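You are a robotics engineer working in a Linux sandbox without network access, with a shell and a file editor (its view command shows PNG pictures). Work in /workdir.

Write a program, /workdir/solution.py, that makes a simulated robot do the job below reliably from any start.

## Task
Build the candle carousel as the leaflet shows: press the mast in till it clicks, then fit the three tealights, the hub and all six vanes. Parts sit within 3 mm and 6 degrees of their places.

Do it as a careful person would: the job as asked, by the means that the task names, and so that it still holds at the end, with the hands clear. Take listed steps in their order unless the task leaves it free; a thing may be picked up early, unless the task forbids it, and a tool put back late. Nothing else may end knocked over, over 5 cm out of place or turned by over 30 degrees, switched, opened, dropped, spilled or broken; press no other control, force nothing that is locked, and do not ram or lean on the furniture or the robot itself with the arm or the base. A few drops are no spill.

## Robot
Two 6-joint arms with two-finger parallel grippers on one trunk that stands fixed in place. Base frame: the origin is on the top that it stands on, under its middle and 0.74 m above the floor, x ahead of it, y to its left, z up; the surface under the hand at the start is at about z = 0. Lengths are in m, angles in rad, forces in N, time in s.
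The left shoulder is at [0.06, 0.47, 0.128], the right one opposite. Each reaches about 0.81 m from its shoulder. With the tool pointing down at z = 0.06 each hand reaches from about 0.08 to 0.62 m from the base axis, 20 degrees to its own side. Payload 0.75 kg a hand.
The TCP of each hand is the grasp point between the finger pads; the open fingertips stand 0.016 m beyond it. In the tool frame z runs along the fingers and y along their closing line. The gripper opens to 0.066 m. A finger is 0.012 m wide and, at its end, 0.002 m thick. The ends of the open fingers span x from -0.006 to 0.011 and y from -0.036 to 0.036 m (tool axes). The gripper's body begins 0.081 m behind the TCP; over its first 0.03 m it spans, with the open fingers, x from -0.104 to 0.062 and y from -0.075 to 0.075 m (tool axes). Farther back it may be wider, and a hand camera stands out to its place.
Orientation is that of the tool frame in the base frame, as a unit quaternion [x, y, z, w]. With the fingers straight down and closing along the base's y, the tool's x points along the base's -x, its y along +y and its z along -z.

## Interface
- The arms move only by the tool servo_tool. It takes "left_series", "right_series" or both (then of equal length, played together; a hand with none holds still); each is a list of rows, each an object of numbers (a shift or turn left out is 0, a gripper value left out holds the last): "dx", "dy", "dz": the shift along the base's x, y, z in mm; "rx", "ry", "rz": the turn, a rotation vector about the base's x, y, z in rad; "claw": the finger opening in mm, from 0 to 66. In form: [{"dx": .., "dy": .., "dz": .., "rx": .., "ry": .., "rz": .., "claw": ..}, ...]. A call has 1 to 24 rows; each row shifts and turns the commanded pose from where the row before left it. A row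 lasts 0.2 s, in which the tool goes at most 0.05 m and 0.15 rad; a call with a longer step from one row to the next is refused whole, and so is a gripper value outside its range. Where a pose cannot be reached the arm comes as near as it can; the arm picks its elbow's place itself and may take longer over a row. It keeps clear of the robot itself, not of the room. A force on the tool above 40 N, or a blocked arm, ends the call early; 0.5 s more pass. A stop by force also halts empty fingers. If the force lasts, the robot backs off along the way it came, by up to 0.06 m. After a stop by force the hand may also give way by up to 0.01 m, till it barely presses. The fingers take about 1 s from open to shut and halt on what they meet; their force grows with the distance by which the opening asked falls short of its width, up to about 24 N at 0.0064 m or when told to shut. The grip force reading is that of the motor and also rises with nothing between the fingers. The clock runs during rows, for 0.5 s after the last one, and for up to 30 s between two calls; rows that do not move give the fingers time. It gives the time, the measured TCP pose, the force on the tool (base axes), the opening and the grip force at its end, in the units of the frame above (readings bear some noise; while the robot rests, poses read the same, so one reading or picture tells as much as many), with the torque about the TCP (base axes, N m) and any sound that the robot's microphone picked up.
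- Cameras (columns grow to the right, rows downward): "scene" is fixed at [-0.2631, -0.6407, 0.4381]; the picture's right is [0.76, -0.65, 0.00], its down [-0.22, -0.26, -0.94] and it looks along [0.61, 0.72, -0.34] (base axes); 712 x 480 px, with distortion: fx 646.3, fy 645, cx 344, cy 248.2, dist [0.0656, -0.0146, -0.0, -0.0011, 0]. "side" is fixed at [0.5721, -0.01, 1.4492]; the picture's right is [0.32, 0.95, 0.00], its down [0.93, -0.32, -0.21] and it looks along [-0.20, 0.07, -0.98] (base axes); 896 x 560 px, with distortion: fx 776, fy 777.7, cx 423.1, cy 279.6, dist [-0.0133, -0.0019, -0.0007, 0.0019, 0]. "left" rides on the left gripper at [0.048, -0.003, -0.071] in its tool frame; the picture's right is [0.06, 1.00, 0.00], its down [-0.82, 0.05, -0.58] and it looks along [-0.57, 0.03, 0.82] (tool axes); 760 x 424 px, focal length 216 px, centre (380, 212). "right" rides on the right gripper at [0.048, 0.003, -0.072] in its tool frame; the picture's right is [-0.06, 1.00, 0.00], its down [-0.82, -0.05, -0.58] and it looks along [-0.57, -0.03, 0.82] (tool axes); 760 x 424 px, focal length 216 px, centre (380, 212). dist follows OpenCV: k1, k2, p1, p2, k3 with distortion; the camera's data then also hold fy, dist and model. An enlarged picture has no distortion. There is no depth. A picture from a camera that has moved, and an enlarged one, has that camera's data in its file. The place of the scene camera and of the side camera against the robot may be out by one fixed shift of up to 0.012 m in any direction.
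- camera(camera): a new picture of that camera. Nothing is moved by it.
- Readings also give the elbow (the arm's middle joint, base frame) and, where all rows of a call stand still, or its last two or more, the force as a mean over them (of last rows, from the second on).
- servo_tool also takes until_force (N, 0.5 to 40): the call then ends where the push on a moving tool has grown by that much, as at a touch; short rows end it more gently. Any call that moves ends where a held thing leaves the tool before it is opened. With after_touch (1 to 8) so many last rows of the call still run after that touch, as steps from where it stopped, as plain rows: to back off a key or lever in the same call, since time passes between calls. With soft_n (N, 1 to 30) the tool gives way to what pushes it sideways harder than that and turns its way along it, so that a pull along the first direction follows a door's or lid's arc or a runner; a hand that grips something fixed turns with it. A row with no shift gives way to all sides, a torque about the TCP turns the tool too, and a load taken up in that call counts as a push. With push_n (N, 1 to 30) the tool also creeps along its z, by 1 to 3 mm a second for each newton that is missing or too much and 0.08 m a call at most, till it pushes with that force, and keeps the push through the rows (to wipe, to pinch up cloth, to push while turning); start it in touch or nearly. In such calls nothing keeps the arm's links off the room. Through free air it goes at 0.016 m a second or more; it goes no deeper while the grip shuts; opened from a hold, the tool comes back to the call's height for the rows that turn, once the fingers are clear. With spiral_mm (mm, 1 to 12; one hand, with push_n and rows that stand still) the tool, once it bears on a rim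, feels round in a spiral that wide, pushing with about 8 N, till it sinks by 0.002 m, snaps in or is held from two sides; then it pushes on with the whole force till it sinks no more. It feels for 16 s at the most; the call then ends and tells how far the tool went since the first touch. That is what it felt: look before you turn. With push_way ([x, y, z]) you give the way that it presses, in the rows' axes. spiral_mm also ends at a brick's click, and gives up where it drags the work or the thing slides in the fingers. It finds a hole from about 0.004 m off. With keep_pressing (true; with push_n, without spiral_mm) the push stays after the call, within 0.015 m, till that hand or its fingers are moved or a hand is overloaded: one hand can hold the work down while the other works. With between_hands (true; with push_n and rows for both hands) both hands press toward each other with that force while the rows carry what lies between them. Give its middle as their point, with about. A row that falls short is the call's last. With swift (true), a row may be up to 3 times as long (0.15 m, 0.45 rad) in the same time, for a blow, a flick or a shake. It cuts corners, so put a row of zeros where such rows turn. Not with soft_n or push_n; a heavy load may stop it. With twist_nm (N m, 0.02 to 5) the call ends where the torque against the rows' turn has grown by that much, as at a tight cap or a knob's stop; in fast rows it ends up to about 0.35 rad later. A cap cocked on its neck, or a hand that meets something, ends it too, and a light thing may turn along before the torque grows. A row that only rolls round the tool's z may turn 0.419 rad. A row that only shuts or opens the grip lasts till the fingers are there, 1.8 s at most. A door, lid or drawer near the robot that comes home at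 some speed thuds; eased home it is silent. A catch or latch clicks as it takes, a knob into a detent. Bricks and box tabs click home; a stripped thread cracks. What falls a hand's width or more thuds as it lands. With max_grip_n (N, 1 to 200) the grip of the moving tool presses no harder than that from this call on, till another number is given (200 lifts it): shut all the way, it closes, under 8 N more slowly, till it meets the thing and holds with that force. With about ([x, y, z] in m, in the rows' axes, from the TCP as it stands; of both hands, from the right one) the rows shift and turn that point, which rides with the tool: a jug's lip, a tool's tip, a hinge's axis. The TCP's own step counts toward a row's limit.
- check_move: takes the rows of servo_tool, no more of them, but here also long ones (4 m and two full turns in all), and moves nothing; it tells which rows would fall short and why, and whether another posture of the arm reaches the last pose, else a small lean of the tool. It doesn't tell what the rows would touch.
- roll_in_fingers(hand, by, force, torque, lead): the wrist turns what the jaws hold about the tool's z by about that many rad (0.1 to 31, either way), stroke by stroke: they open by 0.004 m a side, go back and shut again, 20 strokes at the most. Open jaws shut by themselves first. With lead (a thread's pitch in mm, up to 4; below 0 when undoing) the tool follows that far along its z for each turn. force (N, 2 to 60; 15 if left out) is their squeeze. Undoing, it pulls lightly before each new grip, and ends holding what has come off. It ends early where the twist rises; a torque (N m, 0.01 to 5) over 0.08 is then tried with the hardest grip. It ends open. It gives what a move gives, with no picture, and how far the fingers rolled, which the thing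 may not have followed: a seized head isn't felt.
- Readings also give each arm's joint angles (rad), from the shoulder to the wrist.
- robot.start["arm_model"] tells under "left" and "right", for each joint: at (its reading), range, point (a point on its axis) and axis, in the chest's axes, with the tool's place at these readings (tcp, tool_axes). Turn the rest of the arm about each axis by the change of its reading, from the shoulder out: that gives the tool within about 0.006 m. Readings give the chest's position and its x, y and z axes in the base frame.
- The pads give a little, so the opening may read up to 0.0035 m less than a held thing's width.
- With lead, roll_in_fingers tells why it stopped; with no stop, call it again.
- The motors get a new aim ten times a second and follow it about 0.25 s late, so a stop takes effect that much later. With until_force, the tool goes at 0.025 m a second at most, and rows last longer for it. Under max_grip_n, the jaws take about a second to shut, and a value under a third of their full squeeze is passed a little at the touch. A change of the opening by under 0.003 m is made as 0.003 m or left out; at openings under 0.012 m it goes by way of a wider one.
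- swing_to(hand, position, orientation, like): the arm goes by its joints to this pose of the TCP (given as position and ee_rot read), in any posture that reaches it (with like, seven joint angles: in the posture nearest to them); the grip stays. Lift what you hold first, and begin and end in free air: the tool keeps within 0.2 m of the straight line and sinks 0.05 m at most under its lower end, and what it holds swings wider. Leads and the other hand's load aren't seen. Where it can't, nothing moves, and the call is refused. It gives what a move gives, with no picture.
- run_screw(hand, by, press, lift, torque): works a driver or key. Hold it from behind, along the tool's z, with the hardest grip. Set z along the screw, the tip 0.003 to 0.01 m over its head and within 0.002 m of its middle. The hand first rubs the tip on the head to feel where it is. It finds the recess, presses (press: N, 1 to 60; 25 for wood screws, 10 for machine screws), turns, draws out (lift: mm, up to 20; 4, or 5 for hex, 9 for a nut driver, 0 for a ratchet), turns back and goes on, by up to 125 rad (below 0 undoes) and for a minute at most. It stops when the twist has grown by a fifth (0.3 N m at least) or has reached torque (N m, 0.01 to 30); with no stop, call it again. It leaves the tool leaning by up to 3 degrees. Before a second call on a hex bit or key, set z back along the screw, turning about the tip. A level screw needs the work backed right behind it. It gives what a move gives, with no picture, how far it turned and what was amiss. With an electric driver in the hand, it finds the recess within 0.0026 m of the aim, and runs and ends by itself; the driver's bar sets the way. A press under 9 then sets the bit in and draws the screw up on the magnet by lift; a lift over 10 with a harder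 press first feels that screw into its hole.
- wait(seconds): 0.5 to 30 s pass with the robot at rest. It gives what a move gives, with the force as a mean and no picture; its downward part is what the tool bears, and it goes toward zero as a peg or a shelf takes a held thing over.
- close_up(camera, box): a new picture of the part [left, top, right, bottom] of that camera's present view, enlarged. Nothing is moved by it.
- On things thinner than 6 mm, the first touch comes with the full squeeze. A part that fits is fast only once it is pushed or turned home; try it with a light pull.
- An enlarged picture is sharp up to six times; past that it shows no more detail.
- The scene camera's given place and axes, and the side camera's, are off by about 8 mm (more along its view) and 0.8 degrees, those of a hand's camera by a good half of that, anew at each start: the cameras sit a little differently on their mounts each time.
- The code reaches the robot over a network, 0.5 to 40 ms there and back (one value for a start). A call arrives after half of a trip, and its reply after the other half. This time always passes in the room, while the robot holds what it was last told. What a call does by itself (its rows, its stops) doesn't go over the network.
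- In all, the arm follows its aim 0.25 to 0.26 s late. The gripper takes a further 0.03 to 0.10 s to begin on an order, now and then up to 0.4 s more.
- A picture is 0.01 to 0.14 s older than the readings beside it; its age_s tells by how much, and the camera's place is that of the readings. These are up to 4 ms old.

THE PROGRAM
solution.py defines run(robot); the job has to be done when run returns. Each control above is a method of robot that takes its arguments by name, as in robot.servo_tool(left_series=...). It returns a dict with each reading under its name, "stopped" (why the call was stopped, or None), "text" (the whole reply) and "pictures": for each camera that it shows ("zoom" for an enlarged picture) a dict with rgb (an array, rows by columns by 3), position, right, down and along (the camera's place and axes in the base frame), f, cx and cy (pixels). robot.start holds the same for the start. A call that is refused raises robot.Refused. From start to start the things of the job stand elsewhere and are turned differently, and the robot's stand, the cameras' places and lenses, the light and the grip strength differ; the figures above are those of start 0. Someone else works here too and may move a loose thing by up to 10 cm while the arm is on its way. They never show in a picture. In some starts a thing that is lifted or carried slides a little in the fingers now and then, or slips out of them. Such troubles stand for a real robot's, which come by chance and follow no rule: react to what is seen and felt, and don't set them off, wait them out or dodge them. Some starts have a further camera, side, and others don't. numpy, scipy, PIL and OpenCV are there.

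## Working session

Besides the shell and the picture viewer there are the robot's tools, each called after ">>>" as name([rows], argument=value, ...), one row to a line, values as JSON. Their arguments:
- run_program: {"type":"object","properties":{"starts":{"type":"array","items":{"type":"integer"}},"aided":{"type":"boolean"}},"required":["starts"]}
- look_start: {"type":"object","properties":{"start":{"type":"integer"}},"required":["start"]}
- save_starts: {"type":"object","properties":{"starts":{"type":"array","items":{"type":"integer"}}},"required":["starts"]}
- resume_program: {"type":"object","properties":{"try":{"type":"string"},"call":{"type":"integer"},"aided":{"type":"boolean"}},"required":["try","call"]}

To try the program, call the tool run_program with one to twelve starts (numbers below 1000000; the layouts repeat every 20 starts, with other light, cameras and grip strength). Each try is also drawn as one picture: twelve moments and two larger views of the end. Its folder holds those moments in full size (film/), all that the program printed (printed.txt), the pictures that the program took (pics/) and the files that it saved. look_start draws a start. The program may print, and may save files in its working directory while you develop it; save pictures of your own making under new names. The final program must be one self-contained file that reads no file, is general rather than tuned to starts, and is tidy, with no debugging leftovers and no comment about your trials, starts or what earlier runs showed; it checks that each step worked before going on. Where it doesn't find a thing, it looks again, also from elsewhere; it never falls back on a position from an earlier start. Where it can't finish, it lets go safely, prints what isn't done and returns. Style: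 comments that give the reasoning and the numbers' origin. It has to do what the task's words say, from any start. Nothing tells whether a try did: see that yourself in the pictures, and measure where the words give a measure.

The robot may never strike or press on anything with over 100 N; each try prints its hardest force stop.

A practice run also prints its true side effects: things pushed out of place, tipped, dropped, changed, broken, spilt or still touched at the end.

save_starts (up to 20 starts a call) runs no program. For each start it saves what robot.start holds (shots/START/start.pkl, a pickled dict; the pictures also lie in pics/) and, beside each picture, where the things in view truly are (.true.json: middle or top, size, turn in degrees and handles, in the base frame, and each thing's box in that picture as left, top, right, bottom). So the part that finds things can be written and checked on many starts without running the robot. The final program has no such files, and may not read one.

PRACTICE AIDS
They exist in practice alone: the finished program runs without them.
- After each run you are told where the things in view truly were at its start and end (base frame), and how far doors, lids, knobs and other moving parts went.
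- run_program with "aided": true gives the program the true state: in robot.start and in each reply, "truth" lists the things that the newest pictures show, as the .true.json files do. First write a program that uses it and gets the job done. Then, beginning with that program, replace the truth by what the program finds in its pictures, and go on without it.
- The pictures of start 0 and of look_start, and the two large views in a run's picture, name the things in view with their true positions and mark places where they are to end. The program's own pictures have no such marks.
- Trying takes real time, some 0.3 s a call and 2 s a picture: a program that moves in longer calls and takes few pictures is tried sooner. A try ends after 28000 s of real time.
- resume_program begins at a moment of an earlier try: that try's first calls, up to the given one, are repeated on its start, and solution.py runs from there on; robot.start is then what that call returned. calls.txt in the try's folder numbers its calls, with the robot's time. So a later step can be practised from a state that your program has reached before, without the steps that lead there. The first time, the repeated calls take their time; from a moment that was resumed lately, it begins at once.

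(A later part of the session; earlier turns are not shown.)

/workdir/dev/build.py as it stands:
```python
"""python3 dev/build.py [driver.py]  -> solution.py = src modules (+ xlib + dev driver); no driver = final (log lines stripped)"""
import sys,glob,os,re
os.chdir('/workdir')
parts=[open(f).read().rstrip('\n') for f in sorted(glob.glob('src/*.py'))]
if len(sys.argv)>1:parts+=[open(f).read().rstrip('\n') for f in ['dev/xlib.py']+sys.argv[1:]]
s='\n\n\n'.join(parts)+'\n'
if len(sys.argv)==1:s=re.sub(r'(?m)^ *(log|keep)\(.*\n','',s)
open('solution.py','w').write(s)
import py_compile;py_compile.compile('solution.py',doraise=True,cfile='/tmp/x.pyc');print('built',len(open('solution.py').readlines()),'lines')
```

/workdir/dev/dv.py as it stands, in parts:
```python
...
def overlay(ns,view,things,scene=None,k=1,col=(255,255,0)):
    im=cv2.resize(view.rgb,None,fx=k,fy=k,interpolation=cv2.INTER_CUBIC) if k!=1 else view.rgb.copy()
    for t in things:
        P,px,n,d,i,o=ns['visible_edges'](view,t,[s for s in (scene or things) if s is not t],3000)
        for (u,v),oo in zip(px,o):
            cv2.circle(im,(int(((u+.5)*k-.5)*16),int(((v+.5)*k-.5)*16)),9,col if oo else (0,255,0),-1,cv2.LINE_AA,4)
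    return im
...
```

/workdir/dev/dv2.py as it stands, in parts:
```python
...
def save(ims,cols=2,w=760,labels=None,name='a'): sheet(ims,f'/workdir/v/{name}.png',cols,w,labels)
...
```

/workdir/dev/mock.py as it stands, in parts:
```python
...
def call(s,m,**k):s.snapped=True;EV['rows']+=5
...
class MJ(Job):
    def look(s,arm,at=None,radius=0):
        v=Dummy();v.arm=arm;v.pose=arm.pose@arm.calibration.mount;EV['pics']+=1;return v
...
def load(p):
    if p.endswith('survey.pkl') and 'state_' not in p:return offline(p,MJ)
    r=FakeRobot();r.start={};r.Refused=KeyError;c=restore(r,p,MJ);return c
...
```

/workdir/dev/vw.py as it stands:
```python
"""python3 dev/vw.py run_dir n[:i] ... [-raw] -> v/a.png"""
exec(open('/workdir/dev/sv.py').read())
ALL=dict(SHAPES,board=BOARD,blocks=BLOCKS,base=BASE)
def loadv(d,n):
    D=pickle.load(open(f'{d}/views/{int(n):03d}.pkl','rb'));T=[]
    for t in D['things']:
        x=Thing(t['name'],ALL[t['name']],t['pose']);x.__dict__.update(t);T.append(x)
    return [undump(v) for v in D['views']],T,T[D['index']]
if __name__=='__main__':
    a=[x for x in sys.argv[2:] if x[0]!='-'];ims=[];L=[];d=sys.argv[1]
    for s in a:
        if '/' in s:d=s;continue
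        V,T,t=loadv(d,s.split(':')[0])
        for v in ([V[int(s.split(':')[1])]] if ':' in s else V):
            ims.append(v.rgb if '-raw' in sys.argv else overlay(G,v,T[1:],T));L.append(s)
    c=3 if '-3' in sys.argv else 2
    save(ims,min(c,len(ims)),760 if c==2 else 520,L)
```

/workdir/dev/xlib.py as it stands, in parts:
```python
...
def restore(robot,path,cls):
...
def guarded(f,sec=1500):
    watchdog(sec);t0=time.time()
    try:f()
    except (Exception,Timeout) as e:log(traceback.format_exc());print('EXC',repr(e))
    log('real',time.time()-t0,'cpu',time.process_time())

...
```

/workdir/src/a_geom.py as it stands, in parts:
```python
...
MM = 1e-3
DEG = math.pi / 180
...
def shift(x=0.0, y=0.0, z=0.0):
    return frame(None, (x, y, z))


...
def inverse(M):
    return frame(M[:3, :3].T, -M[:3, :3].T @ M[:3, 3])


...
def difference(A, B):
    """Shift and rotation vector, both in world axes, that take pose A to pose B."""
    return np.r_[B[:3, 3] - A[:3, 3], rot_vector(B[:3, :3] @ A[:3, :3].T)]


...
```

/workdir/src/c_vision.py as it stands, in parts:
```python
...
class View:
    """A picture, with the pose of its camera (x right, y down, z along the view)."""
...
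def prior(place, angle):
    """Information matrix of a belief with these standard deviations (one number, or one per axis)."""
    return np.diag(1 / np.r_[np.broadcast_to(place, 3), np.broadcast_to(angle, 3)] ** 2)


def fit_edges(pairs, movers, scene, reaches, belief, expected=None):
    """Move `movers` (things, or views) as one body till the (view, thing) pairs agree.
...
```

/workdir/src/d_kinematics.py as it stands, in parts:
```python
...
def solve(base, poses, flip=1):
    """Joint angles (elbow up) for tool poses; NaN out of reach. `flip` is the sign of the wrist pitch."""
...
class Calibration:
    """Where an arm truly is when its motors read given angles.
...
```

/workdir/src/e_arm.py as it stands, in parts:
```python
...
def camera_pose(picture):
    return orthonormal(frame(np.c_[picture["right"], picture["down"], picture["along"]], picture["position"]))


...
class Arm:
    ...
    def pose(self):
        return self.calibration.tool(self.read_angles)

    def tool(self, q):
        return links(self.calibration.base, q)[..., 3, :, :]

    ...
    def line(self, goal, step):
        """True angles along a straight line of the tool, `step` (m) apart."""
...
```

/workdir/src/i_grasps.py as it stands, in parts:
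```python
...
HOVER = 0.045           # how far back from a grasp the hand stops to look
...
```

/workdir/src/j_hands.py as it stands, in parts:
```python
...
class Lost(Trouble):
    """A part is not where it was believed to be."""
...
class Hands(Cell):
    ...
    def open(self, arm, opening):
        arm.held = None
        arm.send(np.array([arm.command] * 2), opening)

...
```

View /workdir/v/a.png

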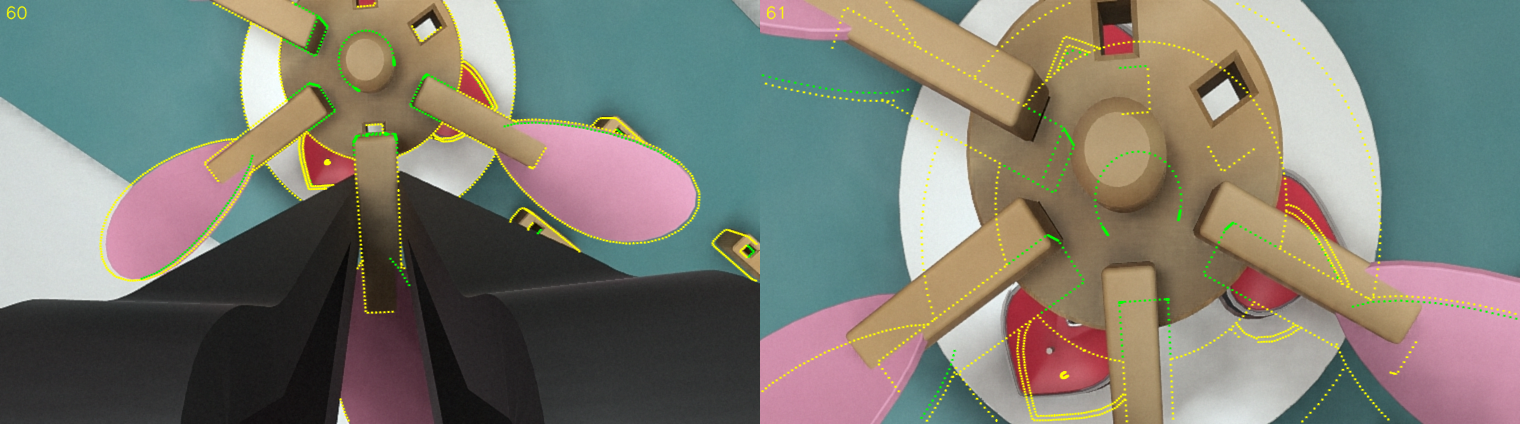

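```bash
cd /workdir; cat src/f_scene.py; ls runs/029_start66/pics | grep -E '^2[5-9]' | tr '\n' ' '
```

```text
# --------------------------------------------------------------------------
# What stands where, how near an arm comes to it, and routes around it
# --------------------------------------------------------------------------

ROUTE_MARGIN = 0.016
ROWS_PER_RAD = np.array([11, 11, 10, 7, 7, 7])      # roughly, from the row limits and each joint's lever
# Balls (link, x, y, z, radius in mm) that cover an arm; those of the fingers move with the opening.
ARM_BALLS = ([(0, 0, 0, 200, 40), (0, 30, 0, 290, 50), (1, 0, 0, 0, 55), (2, 0, 0, 0, 45)]
             + [(1, 0, 0, z, 42) for z in (60, 120, 180, 240)]
             + [(3, 0, 0, -160, 45), (3, -4, 0, -125, 42), (3, 51, 0, -86, 20), (3, -80, 0, -111, 38)]
             + [(3, x, y, -94, 27) for x in (-22, 14) for y in (-58, -20, 20, 58)])
LINK_BALLS = 9     # the first nine are the arm without its hand
FINGER_BALLS = [(3, 2, 10, 7), (2, 5, 0, 9), (1, 9, -13, 13), (0, 13, -30, 19), (-12, 18, -54, 18), (14, 18, -54, 18),
                (1, 19, -72, 22)]


def arm_balls(arm, q, opening=None, loaded=True):
    """Centres and radii of the balls around an arm and what it holds, for stacked angles."""
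    half = (arm.opening if opening is None else opening) / 2 / MM
    balls = ARM_BALLS + [(3, x, side * (y + half), z, r) for x, y, z, r in FINGER_BALLS for side in (1, -1)]
    if arm.held and loaded:
        balls = balls + [(3, *point, 4) for point in apply(arm.grip, arm.held.shape.outposts()) / MM]
    balls = np.array(balls, float)
    poses = links(arm.calibration.base, q)[..., balls[:, 0].astype(int), :3, :]
    return (poses @ np.c_[balls[:, 1:4] * MM, np.ones(len(balls))][..., None])[..., 0], balls[:, 4] * MM


def leaflet_gap(points):
    """Distance from the leaflet, which leans away by 30 degrees behind the board, wherever along it it stands."""
    x, y, z = np.moveaxis(points, -1, 0)
    return np.maximum(np.maximum((0.165 - x) * 0.87 + z * 0.49, z - 0.27), np.abs(y) - 0.27)


class Scene:
    def __init__(self, arms):
        self.arms = arms
        self.board = Thing("board", BOARD, np.eye(4))
        self.blocks = Thing("blocks", BLOCKS, np.eye(4))
        self.base = Thing("base", BASE, BASE_POSE)
        self.parts = [Thing("mast", MAST, shift(STAND[0] * MM, STAND[1] * MM, 0.013))]      # first sought in its stand
        self._cloud = None, None
        self.rng = np.random.default_rng(0)

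    @property
    def fixed(self):
        return [self.board, self.blocks, self.base]

    @property
    def things(self):
        return self.fixed + self.parts

    def seated(self, name):
        return [p for p in self.parts if p.name == name and p.seat]

    def loose(self, name=None):
        return [p for p in self.standing()[1:] if name in (None, p.name) and not p.seat]

    def rotor(self):
        """The hub on its needle, and the vanes that turn with it."""
        return self.seated("hub") + self.seated("vane")

    def reseat(self):
        """Put what is assembled back on its true place, which the last look may have seen a millimetre off."""
        self.base.pose = BASE_POSE
        for part in self.seated("mast") + self.seated("tealight") + self.rotor():
            part.pose = part.seat.pose

    def spin_rotor(self, angle):
        seat = self.seated("hub")[0].seat
        seat.local = seat.local @ turn(Z, angle)
        self.reseat()

    def note_spin(self):
        """Take the hub's turn, as just seen, for that of its seat."""
        hub = self.seated("hub")[0]
        hub.seat.local = shift(*hub.seat.local[:3, 3]) @ turn(Z, yaw(hub.pose))

    def standing(self):
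        """The small things that are in nobody's hand."""
        return [self.blocks] + [p for p in self.parts if all(p is not arm.held for arm in self.arms)]

    def floor_gap(self, points):
        """Distance from the table, the board and the base."""
        z = points[..., 2]
        board = np.maximum((np.abs(points[..., :2]) - BOARD_HALF).max(-1), z - BOARD_TOP)
        base = np.maximum(np.linalg.norm(points[..., :2] - self.base.pose[:2, 3], axis=-1) - BASE_RADIUS * MM,
                          z - BOARD_TOP - BASE_HEIGHT * MM)
        return np.minimum(np.minimum(z, board), base)

    def room_gap(self, points):
        """Distance from all big things: also the leaflet, the walls, the robot's trunk and the arms' feet."""
        walls = (TABLE_HALF[1] + 0.005 - np.abs(points[..., 1]), TABLE_HALF[0] - points[..., 0])
        gap = np.min([self.floor_gap(points), leaflet_gap(points), *walls], axis=0)
        feet = [arm.calibration.base[:2, 3] for arm in self.arms]
        posts = [(foot, radius, top) for foot in feet for radius, top in ((0.112, 0.025), (0.08, 0.17))]
        for centre, radius, top in posts + [(sum(feet) / 2 - [0.06, 0], 0.055, 1.0)]:
            away = np.linalg.norm(points[..., :2] - centre, axis=-1) - radius
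            gap = np.minimum(gap, np.maximum(away, points[..., 2] - top))
        return gap

    def cloud(self):
        standing = self.standing()
        key = b"".join(t.pose.tobytes() for t in standing)
        if key != self._cloud[0]:
            self._cloud = key, cKDTree(np.vstack([apply(t.pose, t.shape.skin(4)[0]) for t in standing]))
        return self._cloud[1]

    def arm_gap(self, arm, q, opening=None, other=True, loaded=True):
        """How near the whole arm comes to anything, for stacked angles; coarse and on the safe side."""
        centres, radii = arm_balls(arm, q, opening, loaded)
        gaps = np.minimum(self.room_gap(centres), 0.1)
        low = centres[..., 2] - radii < 0.24
        gaps[low] = np.minimum(gaps[low], self.cloud().query(centres[low], distance_upper_bound=0.08)[0] - 1 * MM)
        gaps = np.minimum((gaps - radii).min(-1), self_gap(q - arm.calibration.offsets) + ROUTE_MARGIN)
        if other:
            gaps = np.minimum(gaps, ball_gap(centres, radii, *arm_balls(arm.other, arm.other.q)))
        return gaps

    def link_gap(self, arm, q):
        """How near an arm comes to the room and the mast, leaving out its hand."""
        centres, radii = arm_balls(arm, q)
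        centres, radii = centres[..., :LINK_BALLS, :], radii[:LINK_BALLS]
        return (np.minimum(self.room_gap(centres), self.cloud().query(centres)[0]) - radii).min(-1)

    def hand_gap(self, tool, opening, things):
        """How near a hand comes to the room and to some things; good to about a millimetre."""
        fingers = fingers_shape(round(opening / MM))
        corners = apply(tool, np.vstack([fingers.corners, GRIPPER.corners]))
        gap = min(self.room_gap(corners).min(), self.floor_gap(apply(tool, fingers.skin(9)[0])).min(), 0.03)
        back = inverse(tool)
        for thing in things:
            if gap < 0:
                break
            gap = min(gap, gap_to_hand(back @ thing.pose, thing.shape, fingers, gap))
        return gap

    def route(self, arm, goal, opening=None, other=True):
        """Way points from where the arm is to the goal's angles; None if no way is found."""
        ends = np.array([arm.q, goal])
        end_balls = arm_balls(arm, ends, opening)[0]
        end_gaps = self.arm_gap(arm, ends, opening, other)

        def advance(a, b):
            """The last free angles on the straight way from a to b; b itself if all are free."""
            q = np.linspace(a, b, 3 + int(4 * np.linalg.norm((b - a) * ROWS_PER_RAD)))
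            # Near its ends a route may be as tight as they are, but it has to get clear soon.
            away = np.linalg.norm(arm_balls(arm, q, opening)[0][:, None] - end_balls, axis=-1).max(-1)
            needed = np.minimum(ROUTE_MARGIN, (end_gaps - 1.5 * MM + 0.15 * away).min(-1))
            count = np.cumprod(self.arm_gap(arm, q, opening, other) >= needed).sum()
            return b if count == len(q) else q[max(count - 3, 0)]

        if advance(ends[0], goal) is goal:
            return [goal]
        # The obvious detours, up or back from either end, are tried first.
        detours = arm.angles(np.array([shift(z=up) @ pose @ shift(z=-back) for pose in arm.tool(ends) for up, back in
                                       ((0.03, 0), (0.07, 0), (0.13, 0), (0.2, 0), (0, 0.04), (0.06, 0.05), (0, 0.09))]))
        detours = detours[~np.isnan(detours).any(1)]
        ways = []
        for _ in range(4):
            way = grow_trees(ends, self.rng.permutation(detours), advance, self.rng, 150 if ways else 500)
            if way:
                ways.append(straightened(straightened(way[::-1], advance)[::-1], advance))
        return min(ways, key=lambda way: sum(3 + np.linalg.norm(np.diff(way, axis=0) * ROWS_PER_RAD, axis=1)))[1:] if ways else None


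def grow_trees(ends, detours, advance, rng, rounds):
    """A way between two sets of angles, by two random trees that grow toward each other (RRT-Connect)."""
    trees = [[[end]] for end in ends]       # each node is kept as the whole way to it

    def grow(tree, target):
        way = tree[np.argmin(np.linalg.norm((np.array([way[-1] for way in tree]) - target) * ROWS_PER_RAD, axis=1))]
        tree.append(way + [advance(way[-1], target)])
        return tree[-1]

    for count in range(rounds):
        tree, other = trees[count % 2], trees[1 - count % 2]
        if count // 2 < len(detours):
            target = detours[count // 2]
        else:
            around = tree[rng.integers(len(tree))][-1] if count % 4 < 2 else ends[0] + rng.random() * (ends[1] - ends[0])
            target = around + rng.uniform(0.3, 1.6) * rng.normal([0, -0.15, -0.05, 0, 0, 0], [0.25, 0.25, 0.25, 0.2, 0.3, 0.2])
            target = np.clip(target, np.maximum(LOWEST + 2 * END_MARGIN, [-9, -9, 0.5, -9, 0.3, -9]), HIGHEST - 2 * END_MARGIN)
        way = grow(tree, target)
        rest = grow(other, way[-1])
        if rest[-1] is way[-1]:
            return (way + rest[-2::-1])[::1 - 2 * (count % 2)]
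    return None


def straightened(way, advance):
    """A way with its corners cut: from each point on to the farthest one that can be reached straight."""
    points = [a + share * (b - a) for a, b in zip(way, way[1:]) for share in (0, 0.25, 0.5, 0.75)] + [way[-1]]
    kept = [0]
    while kept[-1] < len(points) - 1:
        kept.append(next(k for k in range(len(points) - 1, kept[-1], -1)
                         if k == kept[-1] + 1 or advance(points[kept[-1]], points[k]) is points[k]))
    return [points[k] for k in kept]


def ball_gap(centres, radii, other_centres, other_radii):
    square = (stack_dot(centres, centres)[..., None] + stack_dot(other_centres, other_centres)[..., None, :]
              - 2 * centres @ np.swapaxes(other_centres, -1, -2))
    return (np.sqrt(np.maximum(square, 0)) - radii[:, None] - other_radii).min((-1, -2))


def gap_to_hand(pose, shape, fingers, enough):
    """Distance of a shape (posed in the tool frame) from the hand; `enough` if it is farther than that."""
    middle = np.array([-0.02, 0, -0.07])
    if np.linalg.norm(apply(pose, shape.centre) - middle) > shape.radius + 0.13 + enough:
        return enough
    points = apply(pose, np.vstack([shape.skin(3)[0], shape.corners]))
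    gap = enough
    for hand, doubt in ((fingers, 0), (GRIPPER, 4 * MM)):     # the gripper's body is known less well
        reach = gap + doubt
        near = points[np.all((points > hand.corners.min(0) - reach) & (points < hand.corners.max(0) + reach), axis=1)]
        if len(near):
            gap = min(gap, hand.distance(near).min() - doubt)
    tips = fingers.corners[fingers.corners[:, 2] > 0]
    return min(gap, shape.distance(apply(inverse(pose), tips)).min())
254_zoom.json 254_zoom.png 260_zoom.json 260_zoom.png 272_zoom.json 272_zoom.png 275_zoom.json 275_zoom.png 287_zoom.json 287_zoom.png 288_zoom.json 288_zoom.png 291_zoom.json 291_zoom.png 
```

```bash
cd /workdir; cat runs/029_start66/pics/291_zoom.json; echo; cat runs/029_start66/pics/288_zoom.json; echo; cat dev/xlib.py; cat dev/x_full.py
```

```text
{"position": [0.3867, -0.2032, 0.1684], "right": [0.4642, -0.8775, 0.1204], "down": [-0.8846, -0.4661, 0.0142], "along": [0.0437, -0.1131, -0.9926], "f": 558.8, "cx": 374.8, "cy": 248.2, "age_s": 0.038}
{"position": [0.3409, 0.187, 0.2752], "right": [0.9664, 0.257, -0.0087], "down": [0.1698, -0.6126, 0.7719], "along": [0.193, -0.7474, -0.6356], "f": 364.3, "cx": 391.0, "cy": 322.4, "age_s": 0.046}
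import sys,time,pickle,traceback,os
import threading, os, sys, time, signal, faulthandler
class Timeout(BaseException): pass
def watchdog(sec):
    def h(*a): raise Timeout()
    try:
        signal.signal(signal.SIGALRM,h);signal.alarm(int(sec))
    except Exception as e: print('no alarm',e)
    def kill():
        time.sleep(sec+60);sys.stdout.flush();os._exit(3)
    threading.Thread(target=kill,daemon=True).start()

np.set_printoptions(precision=2,suppress=True,linewidth=170)
def dump_view(v):
    return dict(rgb=cv2.imencode('.png',v.rgb,[cv2.IMWRITE_PNG_COMPRESSION,1])[1],f=v.f,cx=v.middle[0]+.5,cy=v.middle[1]+.5,pose=v.pose,cast=v.cast,side=v.arm.side,read=v.read_angles,
      blockers=[(b.name,round(abs(b.shape.corners[:,1]).min()*2000),b.pose) for b in v.blockers])
def dump_cal(c):
    return {a.side:(a.calibration.nominal_base,a.calibration.nominal_mount,a.calibration.errors) for a in c.arms}
_logf=None;_P=None;_nv=0
def log(*a):
    global _logf
    if _logf is None:_logf=open('log.txt','w')
    print('%4d %5.0f'%(_P.n,_P.clock) if _P else '',*a,file=_logf,flush=True)
class Proxy:
    def __init__(s,r):
        global _P
        s.r=r;s.n=0;s.clock=0;s.start=r.start;s.Refused=r.Refused;_P=s;s.last=r.start;s.truth=r.start.get('truth');s.origin=s.truth and board_origin(s.truth)
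    def __getattr__(s,k):
        f=getattr(s.r,k)
        def g(**a):
            s.n+=1;o=f(**a)
            if 'left_position' in o:s.clock=o['clock'];s.last=o
            if o.get('truth'):s.truth=o['truth']
            for t in o['text'].split('\n'):
                if any(w in t.lower() for w in('sound','heard','click','thud','microph','slip','left the')):log('TEXT',t)
            return o
        return g
def tdump(t):return {k:(v if k!='seat' or v is None else (v.support.name,v.local,v.depth)) for k,v in t.__dict__.items() if k not in('shape','shunned')}
def keep(c,what,views=None,thing=None):
    global _nv
    if what=='view':
        _nv+=1;os.makedirs('views',exist_ok=True)
        pickle.dump(dict(views=[dump_view(v) for v in views],things=[tdump(t) for t in c.scene.things],index=[t is thing for t in c.scene.things].index(True) if any(t is thing for t in c.scene.things) else -1,n=_P.n,truth=_P.truth,origin=_P.origin),open('views/%03d.pkl'%_nv,'wb'));log('   view',_nv,truth_error(thing));return
    S=dict(n=_P.n,start=_P.start,last=_P.last,base=tdump(c.scene.base),parts=[tdump(t) for t in c.scene.parts],extra=getattr(c,'extra',None),
      arms=[dict(cal=a.calibration.__dict__,lag=a.lag.__dict__,held=c.scene.parts.index(a.held) if a.held else None,rest={k:v for k,v in a.__dict__.items() if k in('command','casts','grip')},grasp=a.grasp and a.grasp.__dict__) for a in c.arms])
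    pickle.dump(S,open('state_%s.pkl'%what,'wb'));log('STATE',what,'call',_P.n)
def restore(robot,path,cls):
    S=pickle.load(open(path,'rb'));now=robot.start;p=Proxy(robot);p.start=S['start'];p.n=S['n'];c=cls(p)
    c.scene.base.__dict__.update(S['base']);c.scene.parts=[]
    for d in S['parts']:
        t=Thing(d['name'],SHAPES[d['name']],d['pose']);t.__dict__.update(d);c.scene.parts.append(t)
    for t in c.scene.parts:
        if t.seat:t.seat=Seat([x for x in c.scene.things if x.name==t.seat[0]][0],*t.seat[1:])
    c.extra=S['extra']
    for a,d in zip(c.arms,S['arms']):
        a.calibration.__dict__.update(d['cal']);a.lag.__dict__.update(d['lag']);a.__dict__.update(d['rest']);a.grasp=d.get('grasp') and Grasp(**d['grasp']);a.held=None if d['held'] is None else c.scene.parts[d['held']]
        a.note(S['last'])
        if 'left_position' in now:log('resume offset',np.array(now[a.side+'_position'])-S['last'][a.side+'_position']);a.note(now)
    p.last=S['last'];return c
def guarded(f,sec=1500):
    watchdog(sec);t0=time.time()
    try:f()
    except (Exception,Timeout) as e:log(traceback.format_exc());print('EXC',repr(e))
    log('real',time.time()-t0,'cpu',time.process_time())

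BBOX={'vane':np.array([.0411,0,.003]),'hub':np.array([0,0,.017]),'tealight':np.array([0,0,.012]),'mast':np.array([0,0,.075]),'base':np.array([0,0,.01])}
def things_of(T):return T['things'] if isinstance(T,dict) else T
def board_origin(T):
    b=[t for t in things_of(T) if 'board' in t['name']];return np.r_[b[0]['centre'][:2],0] if b else None
def truth_error(f):
    try:
        if not _P.truth:return ''
        at=apply(f.pose,BBOX[f.name])+_P.origin
        t=min((t for t in things_of(_P.truth) if f.name in t['name']),key=lambda t:np.linalg.norm(at-t['centre']))
        dy=(yaw(f.pose)/DEG-t['yaw']+{'tealight':90,'base':-90}.get(f.name,0)+180)%360-180
        if f.name=='hub':dy=(dy+30)%60-30
        return 'ERR %s yaw %.1f tilt %.1f/%d true %s %d'%(np.round((at-t['centre'])/MM,1),dy*(f.name!='mast'),tilt(f.pose)/DEG,t['tilt'],np.round((t['centre']-_P.origin)/MM),t['yaw'])
    except Exception as e:return repr(e)
def describe(p):
    d=lambda r:'%s w%.0f lean%.0f c%.2f'%(r.arm.side[0],r.grasp.width*1e3,math.degrees(math.acos(np.clip(-r.tool[2,2],-1,1))) if r.tool is not None else -1,r.cost)
    s=p.placing.seat
    return '%s -> %s%s on %s yaw %.0f spin %.0f'%(d(p.pick),'MEET(%s) '%d(p.meeting[0]) if p.meeting else '',d(p.placing),s.support.name,yaw(s.pose)/DEG,s.spin/DEG)
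_run=run
def run(robot):
    guarded(lambda:_run(Proxy(robot)),3300)
```

```bash
cd /workdir; cat src/d_kinematics.py; ls runs/029_start66/film
```

```text
# --------------------------------------------------------------------------
# The arms' geometry (reduced from robot.start["arm_model"]) and its errors
# --------------------------------------------------------------------------

SIDE = {"left": -1, "right": 1}
UPPER_ARM = np.array([0.06, 0, 0.3])
FOREARM, WRIST_TO_TCP = 0.3, 0.1997
# Waist, shoulder, elbow, forearm roll, wrist pitch, wrist roll. The waist could go on, but
# beyond 1.336 rad check_move says that the arm would meet the robot's body.
LOWEST = np.array([-1.336, -1.815, 0.035, -3.054, -1.832, -3.054])
HIGHEST = np.array([1.336, 1.221, 3.106, 3.054, 2.199, 3.054])
END_MARGIN = np.array([0.025, 0.07, 0.07, 0.07, 0.07, 0.07])    # left free for corrections
DOWN = np.diag([-1.0, 1.0, -1.0])
HAND_CORNERS = np.vstack([GRIPPER.corners, fingers_shape(66).corners])
HAND_CORNERS = HAND_CORNERS[ConvexHull(HAND_CORNERS).vertices]


def about(axis, angles):
    """Stacked rotations about the y (1) or z (2) axis."""
    R = np.zeros(np.shape(angles) + (3, 3))
    i, j = (axis + 1) % 3, (axis + 2) % 3
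    R[..., axis, axis] = 1
    R[..., i, i] = R[..., j, j] = np.cos(angles)
    R[..., j, i] = np.sin(angles)
    R[..., i, j] = -R[..., j, i]
    return R


def links(base, q):
    """Poses of the upper arm, forearm, wrist link and tool, for one set of angles or a stack of them."""
    q = np.asarray(q, float)
    poses = np.zeros(q.shape[:-1] + (4, 4, 4))
    poses[..., 3, 3] = 1
    upper = about(2, q[..., 0]) @ about(1, q[..., 1])
    fore = upper @ about(1, q[..., 2]) @ about(2, q[..., 3])
    wrist = fore @ about(1, q[..., 4])
    for k, R in enumerate((upper, fore, wrist, wrist @ about(2, q[..., 5]))):
        poses[..., k, :3, :3] = R
    poses[..., 1, :3, 3] = upper @ UPPER_ARM
    poses[..., 2, :3, 3] = poses[..., 1, :3, 3] + FOREARM * fore[..., 2]
    poses[..., 3, :3, 3] = poses[..., 2, :3, 3] + WRIST_TO_TCP * wrist[..., 2]
    return base @ poses


def solve(base, poses, flip=1):
    """Joint angles (elbow up) for tool poses; NaN out of reach. `flip` is the sign of the wrist pitch."""
    poses = inverse(base) @ poses
    wrist = poses[..., :3, 3] - WRIST_TO_TCP * poses[..., :3, 2]
    upper, crank = np.linalg.norm(UPPER_ARM), math.atan2(UPPER_ARM[0], UPPER_ARM[2])
    cosine = (stack_dot(wrist, wrist) - upper ** 2 - FOREARM ** 2) / (2 * upper * FOREARM)
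    bend = np.arccos(np.where(np.abs(cosine) < 1, cosine, np.nan))
    waist = np.arctan2(wrist[..., 1], wrist[..., 0])
    lean = (np.arctan2(np.hypot(wrist[..., 0], wrist[..., 1]), wrist[..., 2])
            - np.arctan2(FOREARM * np.sin(bend), upper + FOREARM * cosine))
    W = np.swapaxes(about(2, waist) @ about(1, lean + bend), -1, -2) @ poses[..., :3, :3]
    return np.stack([waist, lean - crank, bend + crank, np.arctan2(flip * W[..., 1, 2], flip * W[..., 0, 2]),
                     flip * np.arccos(np.clip(W[..., 2, 2], -1, 1)),
                     np.arctan2(flip * W[..., 2, 1], -flip * W[..., 2, 0])], axis=-1)


def self_gap(q):
    """How far the hand is from where check_move says that it would meet its own arm's foot or upper arm.

    The two sizes were fitted to check_move's answers; they cover 99 % of its refusals.
    """
    upper, _, _, tool = np.moveaxis(links(np.eye(4), q), -3, 0)
    points = HAND_CORNERS @ np.swapaxes(tool[..., :3, :3], -1, -2) + tool[..., None, :3, 3]
    foot = np.maximum(np.hypot(points[..., 0], points[..., 1]) - 0.124, points[..., 2] + 0.03)
    along = upper[..., None, :3, 2]
    beside = points - np.clip(stack_dot(points, along), 0, UPPER_ARM[2])[..., None] * along
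    return np.minimum(foot, np.linalg.norm(beside, axis=-1) - 0.06).min(-1)


class Calibration:
    """Where an arm truly is when its motors read given angles.

    The readings are off by degrees, but steadily so: a displaced shoulder, an
    offset in each joint and a displaced camera explain them to about half a
    millimetre. These 18 numbers are fitted to camera poses measured against
    the board, and to the fingers as their own camera sees them.
    """

    # Joint offsets; the shoulder's place and turn (wide where they also take up the first guess
    # at the board's place); the camera's place and turn on the hand.
    SPREAD = np.r_[0.01, 0.02, 0.02, 0.05, 0.05, 0.05, 0.02, 0.02, 0.008, 0.01, 0.01, 0.05, [0.003] * 3, [0.02] * 3]

    def __init__(self, base, mount):
        self.nominal_base, self.nominal_mount = base, mount
        self.sightings = []     # (angles as read, camera pose, information)
        self.finger_sighting = None
        self.spread = np.diag(self.SPREAD ** 2)
        self.adopt(np.zeros(18))

    def adopt(self, errors):
        self.errors, self.offsets = errors, errors[:6]
        self.base, self.mount = moved(self.nominal_base, errors[6:12]), moved(self.nominal_mount, errors[12:])

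    def tool(self, read_angles):
        return links(self.base, read_angles + self.offsets)[..., 3, :, :]

    def misfits(self, errors):
        self.adopt(errors)
        cameras = self.tool(np.array([s[0] for s in self.sightings]).reshape(-1, 6)) @ self.mount
        rows = [difference(s[1], camera) for s, camera in zip(self.sightings, cameras)]
        if self.finger_sighting:
            rows.append(difference(self.finger_sighting[0], self.mount))
        return np.array(rows)

    def refit(self):
        """Least squares in which a sighting counts the less, the worse it agrees with the others."""
        floor = np.diag([0.35 * MM] * 3 + [0.06 * DEG] * 3) ** 2
        spreads = [np.linalg.inv(s[2] + np.eye(6)) + floor for s in self.sightings]
        if self.finger_sighting:
            spreads.append(np.linalg.inv(self.finger_sighting[1] + np.eye(6)) + floor / 4)
        information, errors = np.linalg.inv(spreads), self.errors
        for _ in range(2):
            misfit = self.misfits(errors)
            slope = np.stack([(self.misfits(errors + 1e-5 * e) - misfit) / 1e-5 for e in np.eye(18)], axis=-1)
            weights, weighted = np.ones(len(misfit)), information @ slope
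            for _ in range(15):
                normal = np.einsum("n,nij,nik->jk", weights, slope, weighted) + np.diag(self.SPREAD ** -2)
                pull = np.einsum("n,nij,ni->j", weights, weighted, misfit) + errors / self.SPREAD ** 2
                step = -np.linalg.solve(normal, pull)
                left = misfit + slope @ step
                self.disagreement = np.einsum("ni,nij,nj->n", left, information, left) / 6
                weights = 1 / (1 + self.disagreement / 3)
            errors = errors + step
        self.spread = np.linalg.inv(normal)
        self.adopt(errors)
00_0s.png
01_64s.png
02_118s.png
03_180s.png
04_279s.png
05_437s.png
06_690s.png
07_905s.png
08_1118s.png
09_1306s.png
10_1614s.png
11_1908s.png
```

```bash
cd /workdir; cat > dev/t72.py <<'E'
exec(open('/workdir/dev/vw.py').read().split("if __name__")[0])
d='runs/029_start66'
for n in (59,60,61):
    V,T,t=loadv(d,n);v=V[0]
    D=pickle.load(open(f'{d}/views/{n:03d}.pkl','rb'))
    print(n,D['n'],D['views'][0]['read'],v.pose[:3,3]*1e3,v.f,v.middle)
p0=v.pose.copy()
fixed=[t for t in T if t.name in('base','tealight')]
fit=fit_edges([(v,t) for t in fixed],[v],T,(60,40,30,20,12,8,5,3,2,1),prior(0.02,0.1))
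print(fit.share,fit.count,difference(p0,v.pose)/[MM,MM,MM,DEG,DEG,DEG])
print(np.linalg.inv(p0)@v.pose)
save([overlay(G,v,T[1:],T)],1,760,['61'])
S=pickle.load(open(d+'/state_vane0.pkl','rb'))
print({k:v for k,v in S['last'].items() if k.startswith('right') or k=='text'})
E
python3 dev/t72.py
```

```text
59 271 [ 1.132  0.732  0.511 -0.093  1.576 -2.766] [-18.609 -11.788 298.909] 421.2 [379.5 249.5]
60 271 [ 1.132  0.732  0.511 -0.093  1.576 -2.766] [-18.609 -11.788 298.909] 421.2 [379.5 249.5]
61 278 [ 1.131  0.796  0.321 -0.068  1.716 -2.785] [-22.614 -14.541 316.011] 739.1 [379.5 567.1]
0.6496350364963503 411 [-3.384 -4.383 -9.788 -0.819  0.439 -0.273]
[[ 1.    -0.007  0.005  0.002]
 [ 0.007  1.     0.015  0.002]
 [-0.005 -0.015  1.     0.011]
 [ 0.     0.     0.     1.   ]]
{'text': "clock: 394.4\nleft_position: [0.277, 0.4213, 0.2756]\nleft_ee_rot: [-0.029, 1.0, 0.007, -0.003]\nleft_contact_force: [1.8, -1.0, 0.2]\nleft_wrist_torque: [-0.06, -0.11, 0.03]\nleft_opening: 0.0248\nleft_finger_force: 0.1\nleft_joint angles: [0.23, -0.433, 0.0, 1.836, -0.012, 1.749, 0.286]\nleft_elbow: [-0.01, 0.486, 0.4249]\nright_position: [0.322, 0.0549, 0.2366]\nright_ee_rot: [0.918, 0.363, 0.135, -0.08]\nright_contact_force: [-2.6, -6.2, -1.4]\nright_wrist_torque: [0.19, -0.04, 0.04]\nright_opening: 0.0248\nright_finger_force: 0.0\nright_joint angles: [1.131, 0.796, 0.0, 0.321, -0.068, 1.714, -2.786]\nright_elbow: [0.169, -0.238, 0.295]\nright joints allow a turn about the tool's z of: [0.349, -0.175]\nchest position: [-0.0001, 0.0001, 0.128]\nchest axes: [[1.0, 0.0, 0.0], [0.0, 1.0, 0.0], [0.0, 0.0, 1.0]]", 'right_position': [0.322, 0.0549, 0.2366], 'right_ee_rot': [0.918, 0.363, 0.135, -0.08], 'right_contact_force': [-2.6, -6.2, -1.4], 'right_wrist_torque': [0.19, -0.04, 0.04], 'right_opening':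 0.0248, 'right_finger_force': 0.0, 'right_joint angles': [1.131, 0.796, 0.0, 0.321, -0.068, 1.714, -2.786], 'right_elbow': [0.169, -0.238, 0.295], "right joints allow a turn about the tool's z of": [0.349, -0.175]}
```

```bash
cd /workdir; cat > dev/t73.py <<'E'
exec(open('/workdir/dev/vw.py').read().split("if __name__")[0])
d='runs/029_start66'
S=pickle.load(open(d+'/state_vane0.pkl','rb'))
cal=Calibration(np.eye(4),np.eye(4));cal.__dict__.update(S['arms'][1]['cal'])
print('offsets',cal.offsets,'cmd',S['arms'][1]['rest']['command'],'lag',S['arms'][1]['lag']['state'].T)
r=np.array([1.132,0.732,0.511,-0.093,1.576,-2.766]);t=cal.tool(r);print(t[:3,3]*1e3)
for dz in (0,-0.020,-0.026,-0.03):
    s=shift(z=dz)@t
    print(dz,solve(cal.base,s,1)-cal.offsets,solve(cal.base,s@shift(z=-HOVER),1)-cal.offsets,(s@shift(z=-HOVER))[:3,3]*1e3)
print(cal.tool(np.array([1.131,0.796,0.321,-0.068,1.716,-2.785]))[:3,3]*1e3)
print(cal.tool(np.array([1.131,0.796,0.321,-0.068,1.716,-2.785]))[:3,2],t[:3,2])
E
python3 dev/t73.py; grep -a "PLAN\|DELIVER\|lowered\|rotor" runs/029_start66/log.txt | awk '$1>=254 && $1<=280'
```

```text
offsets [ 0.    -0.007  0.008 -0.041  0.035  0.041] cmd [ 1.132  0.777  0.324 -0.072  1.708 -2.785] lag [[-0.001  0.001  0.014  0.001 -0.009  0.   ]
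 [ 0.002  0.013  0.006  0.001  0.002  0.001]]
[-39.076 -25.964 215.788]
0 [ 1.132  0.732  0.511 -0.093  1.576 -2.766] [1.144   nan   nan   nan   nan   nan] [-49.839 -34.654 258.609]
-0.02 [ 1.132  0.687  0.662 -0.093  1.471 -2.752] [ 1.144  0.692  0.505 -0.097  1.624 -2.761] [-49.839 -34.654 238.609]
-0.026 [ 1.132  0.679  0.698 -0.094  1.444 -2.748] [ 1.144  0.672  0.563 -0.096  1.586 -2.756] [-49.839 -34.654 232.609]
-0.03 [ 1.132  0.674  0.72  -0.094  1.427 -2.746] [ 1.144  0.661  0.596 -0.096  1.563 -2.753] [-49.839 -34.654 228.609]
[-45.74  -29.069 233.351]
[ 0.21   0.192 -0.959] [ 0.239  0.193 -0.952]
 254   361 rotor 0.83 -0
 254   361 PLAN vane [  35.8  -301.19   23.1 ] r w9 lean35 c0.88 -> r w9 lean16 c0.72 on hub yaw -140 spin 0
 268   379 DELIVER vane r w9 lean-1 c0.00 -> r w9 lean17 c0.55 on hub yaw -140 spin 0
 271   387 rotor 0.87 1
 272   388 lowered to 17 [ 0.3  -0.01  0.59] [-5.0, -9.7, -3.7]
 273   390 lowered to 7 [ 0.14 -0.59 -6.93] [5.8, 13.9, 4.4]
 274   391 lowered to -3 [0.8  0.07 1.82] [5.2, 10.7, 5.7]
 278   394 rotor 0.24 1
```

```bash
cd /workdir
cat > dev/x_8.py <<'E'
def run(robot):
    def f():
        c=restore(robot,'/workdir/runs/029_start66/state_vane0.pkl',Job)
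        a=c.right
        for k in range(4):
            v=c.look(a,np.array([-0.01,0,0.16]),0.05);p0=v.pose.copy()
            fixed=[t for t in c.scene.things if t.name in('base','tealight')]
            fit=fit_edges([(v,t) for t in fixed],[v],c.scene.things,(60,40,30,20,12,8,5,3,2,1),prior(0.02,0.1))
            print(k,a.read_angles,a.reply['right_contact_force'],'%.2f'%fit.share,difference(p0,v.pose)/[MM,MM,MM,DEG,DEG,DEG])
            a.call(c.robot.wait,seconds=0.5)
    guarded(f,300)
E
python3 dev/build.py dev/x_8.py; for s in 60 62 67; do echo == $s; grep -a -B16 "a short straight" runs/029_start$s/log.txt | grep -av '^ *[~^]*$' | cut -c1-150 | tail -16; done
```

```text
built 2950 lines
== 60
 352   506    view 91 ERR [ 0.1  1.  -1.4] yaw -0.6 tilt 60.0/61 true [ 148. -313.   15.] 122
 354   508 at grasp [-0.79 -0.16  0.45]
 355   510 shut on 15.1 of 16.1 31.2
 358   512 refit vane share 0.92 201 [ 0.05  0.28 -0.26  2.6  -1.34  0.66]
 358   512    view 92 ERR [-0.6  1.3 -0.7] yaw -0.7 tilt 61.6/63 true [ 144. -315.   44.] 123
 358   512 DELIVER vane r w16 lean-1 c0.00 -> MEET(r w16 lean66 c0.54) l w2 lean-1 c0.84 on hub yaw -97 spin 0
 361   521 refit vane share 0.93 235 [  1.24   0.45  -0.7   14.46   6.28 -30.27]
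 361   521    view 93 ERR [-1.6  0.4 -1.5] yaw -0.4 tilt 105.7/105 true [-169. -192.   81.] -162
 361   521 TROUBLE Traceback (most recent call last):
  File "solution.py", line 2323, in reach_in
    arm.go(tool @ shift(z=-0.014), 0.02, within=1 * MM)
  File "solution.py", line 1051, in go
    self.follow(self.spare_big_joints(self.line(goal, step), point), **options)
  File "solution.py", line 1028, in line
    raise Trouble("a short straight move is out of reach")
<run_path>.Trouble: a short straight move is out of reach
== 62
<run_path>.Lost: the vane is not where it was
 387   617 STATE vane5 call 387
 388   617 refit vane share 0.71 99 [-0.16  0.09  0.01  0.18 -0.04  0.23]
 388   617    view 84 ERR [ 5.2  4.4 -3.8] yaw -25.2 tilt 70.1/81 true [-173.  -33.  131.] -11
 388   617 DELIVER vane r w2 lean-1 c0.00 -> MEET(r w2 lean33 c1.01) l w9 lean14 c0.75 on hub yaw -27 spin 0
 394   637 refit vane share 0.84 207 [-14.17 -14.93  10.29  -9.92  16.52   7.39]
 394   637    view 85 ERR [ 0.9 -2.   0.5] yaw -0.7 tilt 81.7/81 true [-176.  -36.  134.] -11
 394   637 TROUBLE Traceback (most recent call last):
  File "solution.py", line 2323, in reach_in
    arm.go(tool @ shift(z=-0.014), 0.02, within=1 * MM)
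  File "solution.py", line 1051, in go
    self.follow(self.spare_big_joints(self.line(goal, step), point), **options)
  File "solution.py", line 1028, in line
    raise Trouble("a short straight move is out of reach")
<run_path>.Trouble: a short straight move is out of reach
== 67
 191   294 refit vane share 0.87 163 [ 0.64 -0.5  -0.45  0.26  0.21 -0.38]
 191   294    view 38 ERR [-0.8 -0.3 -0.8] yaw 0.2 tilt 10.0/10 true [-60. -30. 188.] -147
 191   294 rotor 0.96 0
 191   294 refit hub share 0.99 173 [ 0.34 -0.05 -0.82  0.21 -0.5  -0.01]
 191   294    view 39 ERR [ 0.2 -0.1 -0.8] yaw 0.3 tilt 0.5/0 true [-10.   0. 161.] -148
 193   296 lowered to 17 [-0.37 -0.22 -0.09] [0.9, 0.7, 1.6]
 194   298 lowered to 7 [ 0.77 -0.7  -1.93] [10.1, 13.4, 4.7]
 195   299 lowered to -3 [0.17 0.41 2.27] [8.3, 12.3, 6.6]
 197   301 TROUBLE Traceback (most recent call last):
  File "solution.py", line 2318, in draw_back
    arm.go(arm.pose @ shift(z=0.012 - HOVER), 0.02)
  File "solution.py", line 1051, in go
    self.follow(self.spare_big_joints(self.line(goal, step), point), **options)
  File "solution.py", line 1028, in line
    raise Trouble("a short straight move is out of reach")
<run_path>.Trouble: a short straight move is out of reach
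```

>>> resume_program(try="029_start66", call=277)

```text
start 66: the program ran to its end; ended at 399 s after 8 calls; force stops 0; side effects: none; picture: runs/030_start66/film.png
truly, at the start (base frame, m): red heart tealight middle [0.312, 0.403, 0.021], turned -161.0 degrees; red heart tealight middle [0.113, 0.245, 0.012], turned 101.0 degrees; red heart tealight middle [0.227, 0.192, 0.021], turned -19.0 degrees; fan hub middle [0.375, 0.311, 0.026], turned -174.0 degrees; petal vane middle [0.203, 0.047, 0.008], turned -88.0 degrees; petal vane middle [0.358, -0.096, 0.029], turned -90.0 degrees; petal vane middle [0.543, -0.061, 0.017], turned -85.0 degrees; petal vane middle [0.225, -0.233, 0.018], turned -10.0 degrees; petal vane middle [0.409, -0.221, 0.023], turned -147.0 degrees; petal vane middle [0.544, -0.198, 0.01], turned -105.0 degrees; brass mast middle [0.443, 0.23, 0.088], turned -90.0 degrees; carousel base middle [0.363, 0.08, 0.019], turned -90.0 degrees; teal work board middle [0.373, 0.08, 0.014], turned -90.0 degrees; candle carousel leaflet middle [0.645, 0.097, 0.133], turned -90.0 degrees
truly, at the end (base frame, m): red heart tealight middle [0.388, 0.036, 0.035], turned 30.0 degrees; red heart tealight middle [0.387, 0.123, 0.035], turned 150.0 degrees; red heart tealight middle [0.313, 0.08, 0.035], turned -90.0 degrees; fan hub middle [0.363, 0.08, 0.161], turned -19.0 degrees; petal vane middle [0.305, 0.1, 0.159], turned 161.0 degrees; petal vane middle [0.374, 0.02, 0.161], turned -79.0 degrees; petal vane middle [0.352, 0.14, 0.161], turned 101.0 degrees; petal vane middle [0.225, -0.233, 0.018], turned -10.0 degrees; petal vane middle [0.316, 0.04, 0.159], turned -139.0 degrees; petal vane middle [0.544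, -0.198, 0.01], turned -105.0 degrees; brass mast middle [0.363, 0.08, 0.09], turned 149.0 degrees; carousel base middle [0.363, 0.08, 0.019], turned -90.0 degrees; teal work board middle [0.373, 0.08, 0.014], turned -90.0 degrees; candle carousel leaflet middle [0.645, 0.097, 0.133], turned -90.0 degrees
0 [ 1.13  0.79  0.34 -0.07  1.71 -2.78] [-2.8, -6.2, -2.2] 0.37 [-0.93 -5.65 -9.74 -0.56  0.84 -0.33]
1 [ 1.13  0.79  0.33 -0.07  1.71 -2.78] [-2.1, -6.7, -2.6] 0.37 [ 2.06 -1.48 -1.58 -0.37  0.94  0.59]
2 [ 1.13  0.79  0.33 -0.07  1.71 -2.78] [-2.5, -5.9, -1.8] 0.39 [-3.52 -4.86 -2.23  0.28 -0.03 -0.31]
3 [ 1.13  0.79  0.33 -0.07  1.71 -2.78] [-1.8, -5.2, -1.4] 0.38 [-3.34 -5.55 -2.3   0.42  0.01 -0.4 ]
```

```bash
cd /workdir; ls runs/030_start66/pics; cat > dev/t74.py <<'E'
exec(open('/workdir/dev/vw.py').read().split("if __name__")[0])
import json,glob
d='runs/029_start66'
S=pickle.load(open(d+'/state_vane0.pkl','rb'))
cal=Calibration(np.eye(4),np.eye(4));cal.__dict__.update(S['arms'][1]['cal'])
V,T,t=loadv(d,61);v0=V[0]
sh=shift(0.06,-0.47,0.128)
print(len(cal.sightings),[np.round(s[0][2],2) for s in cal.sightings])
ims=[]
for f in sorted(glob.glob('runs/030_start66/pics/*zoom.json'))[:2]:
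    J=json.load(open(f));J['rgb']=cv2.imread(f.replace('.json','.png'))[:,:,::-1].copy()
    q=solve(sh,camera_pose(J)@inverse(cal.nominal_mount),1);print(q,J['age_s'])
    v=View(J,cal.tool(q)@cal.mount,v0.cast);v.blockers=v0.blockers;p0=v.pose.copy()
    ims.append(overlay(G,v,T[1:],T))
    fit=fit_edges([(v,t) for t in T if t.name in('base','tealight','hub') or t.seat],[v],T,(60,40,30,20,12,8,5,3,2,1),prior(0.02,0.1))
    print(fit.share,fit.count,difference(p0,v.pose)/[MM,MM,MM,DEG,DEG,DEG])
    ims.append(overlay(G,v,T[1:],T))
save(ims,2,760,list('abcd'))
E
python3 dev/t74.py
```

```text
315_zoom.json
315_zoom.png
317_zoom.json
317_zoom.png
319_zoom.json
319_zoom.png
321_zoom.json
321_zoom.png
8 [np.float64(1.48), np.float64(1.74), np.float64(1.89), np.float64(1.73), np.float64(2.37), np.float64(2.24), np.float64(0.94), np.float64(1.34)]
[ 1.13   0.784  0.345 -0.066  1.707 -2.785] 0.027
0.6990654205607477 1070 [-0.218 -1.289 -9.085 -1.214  0.849 -0.118]
[ 1.131  0.789  0.327 -0.067  1.713 -2.785] 0.037
0.7009674582233949 1137 [-0.574 -2.445 -1.648 -0.007  0.282 -0.098]
```

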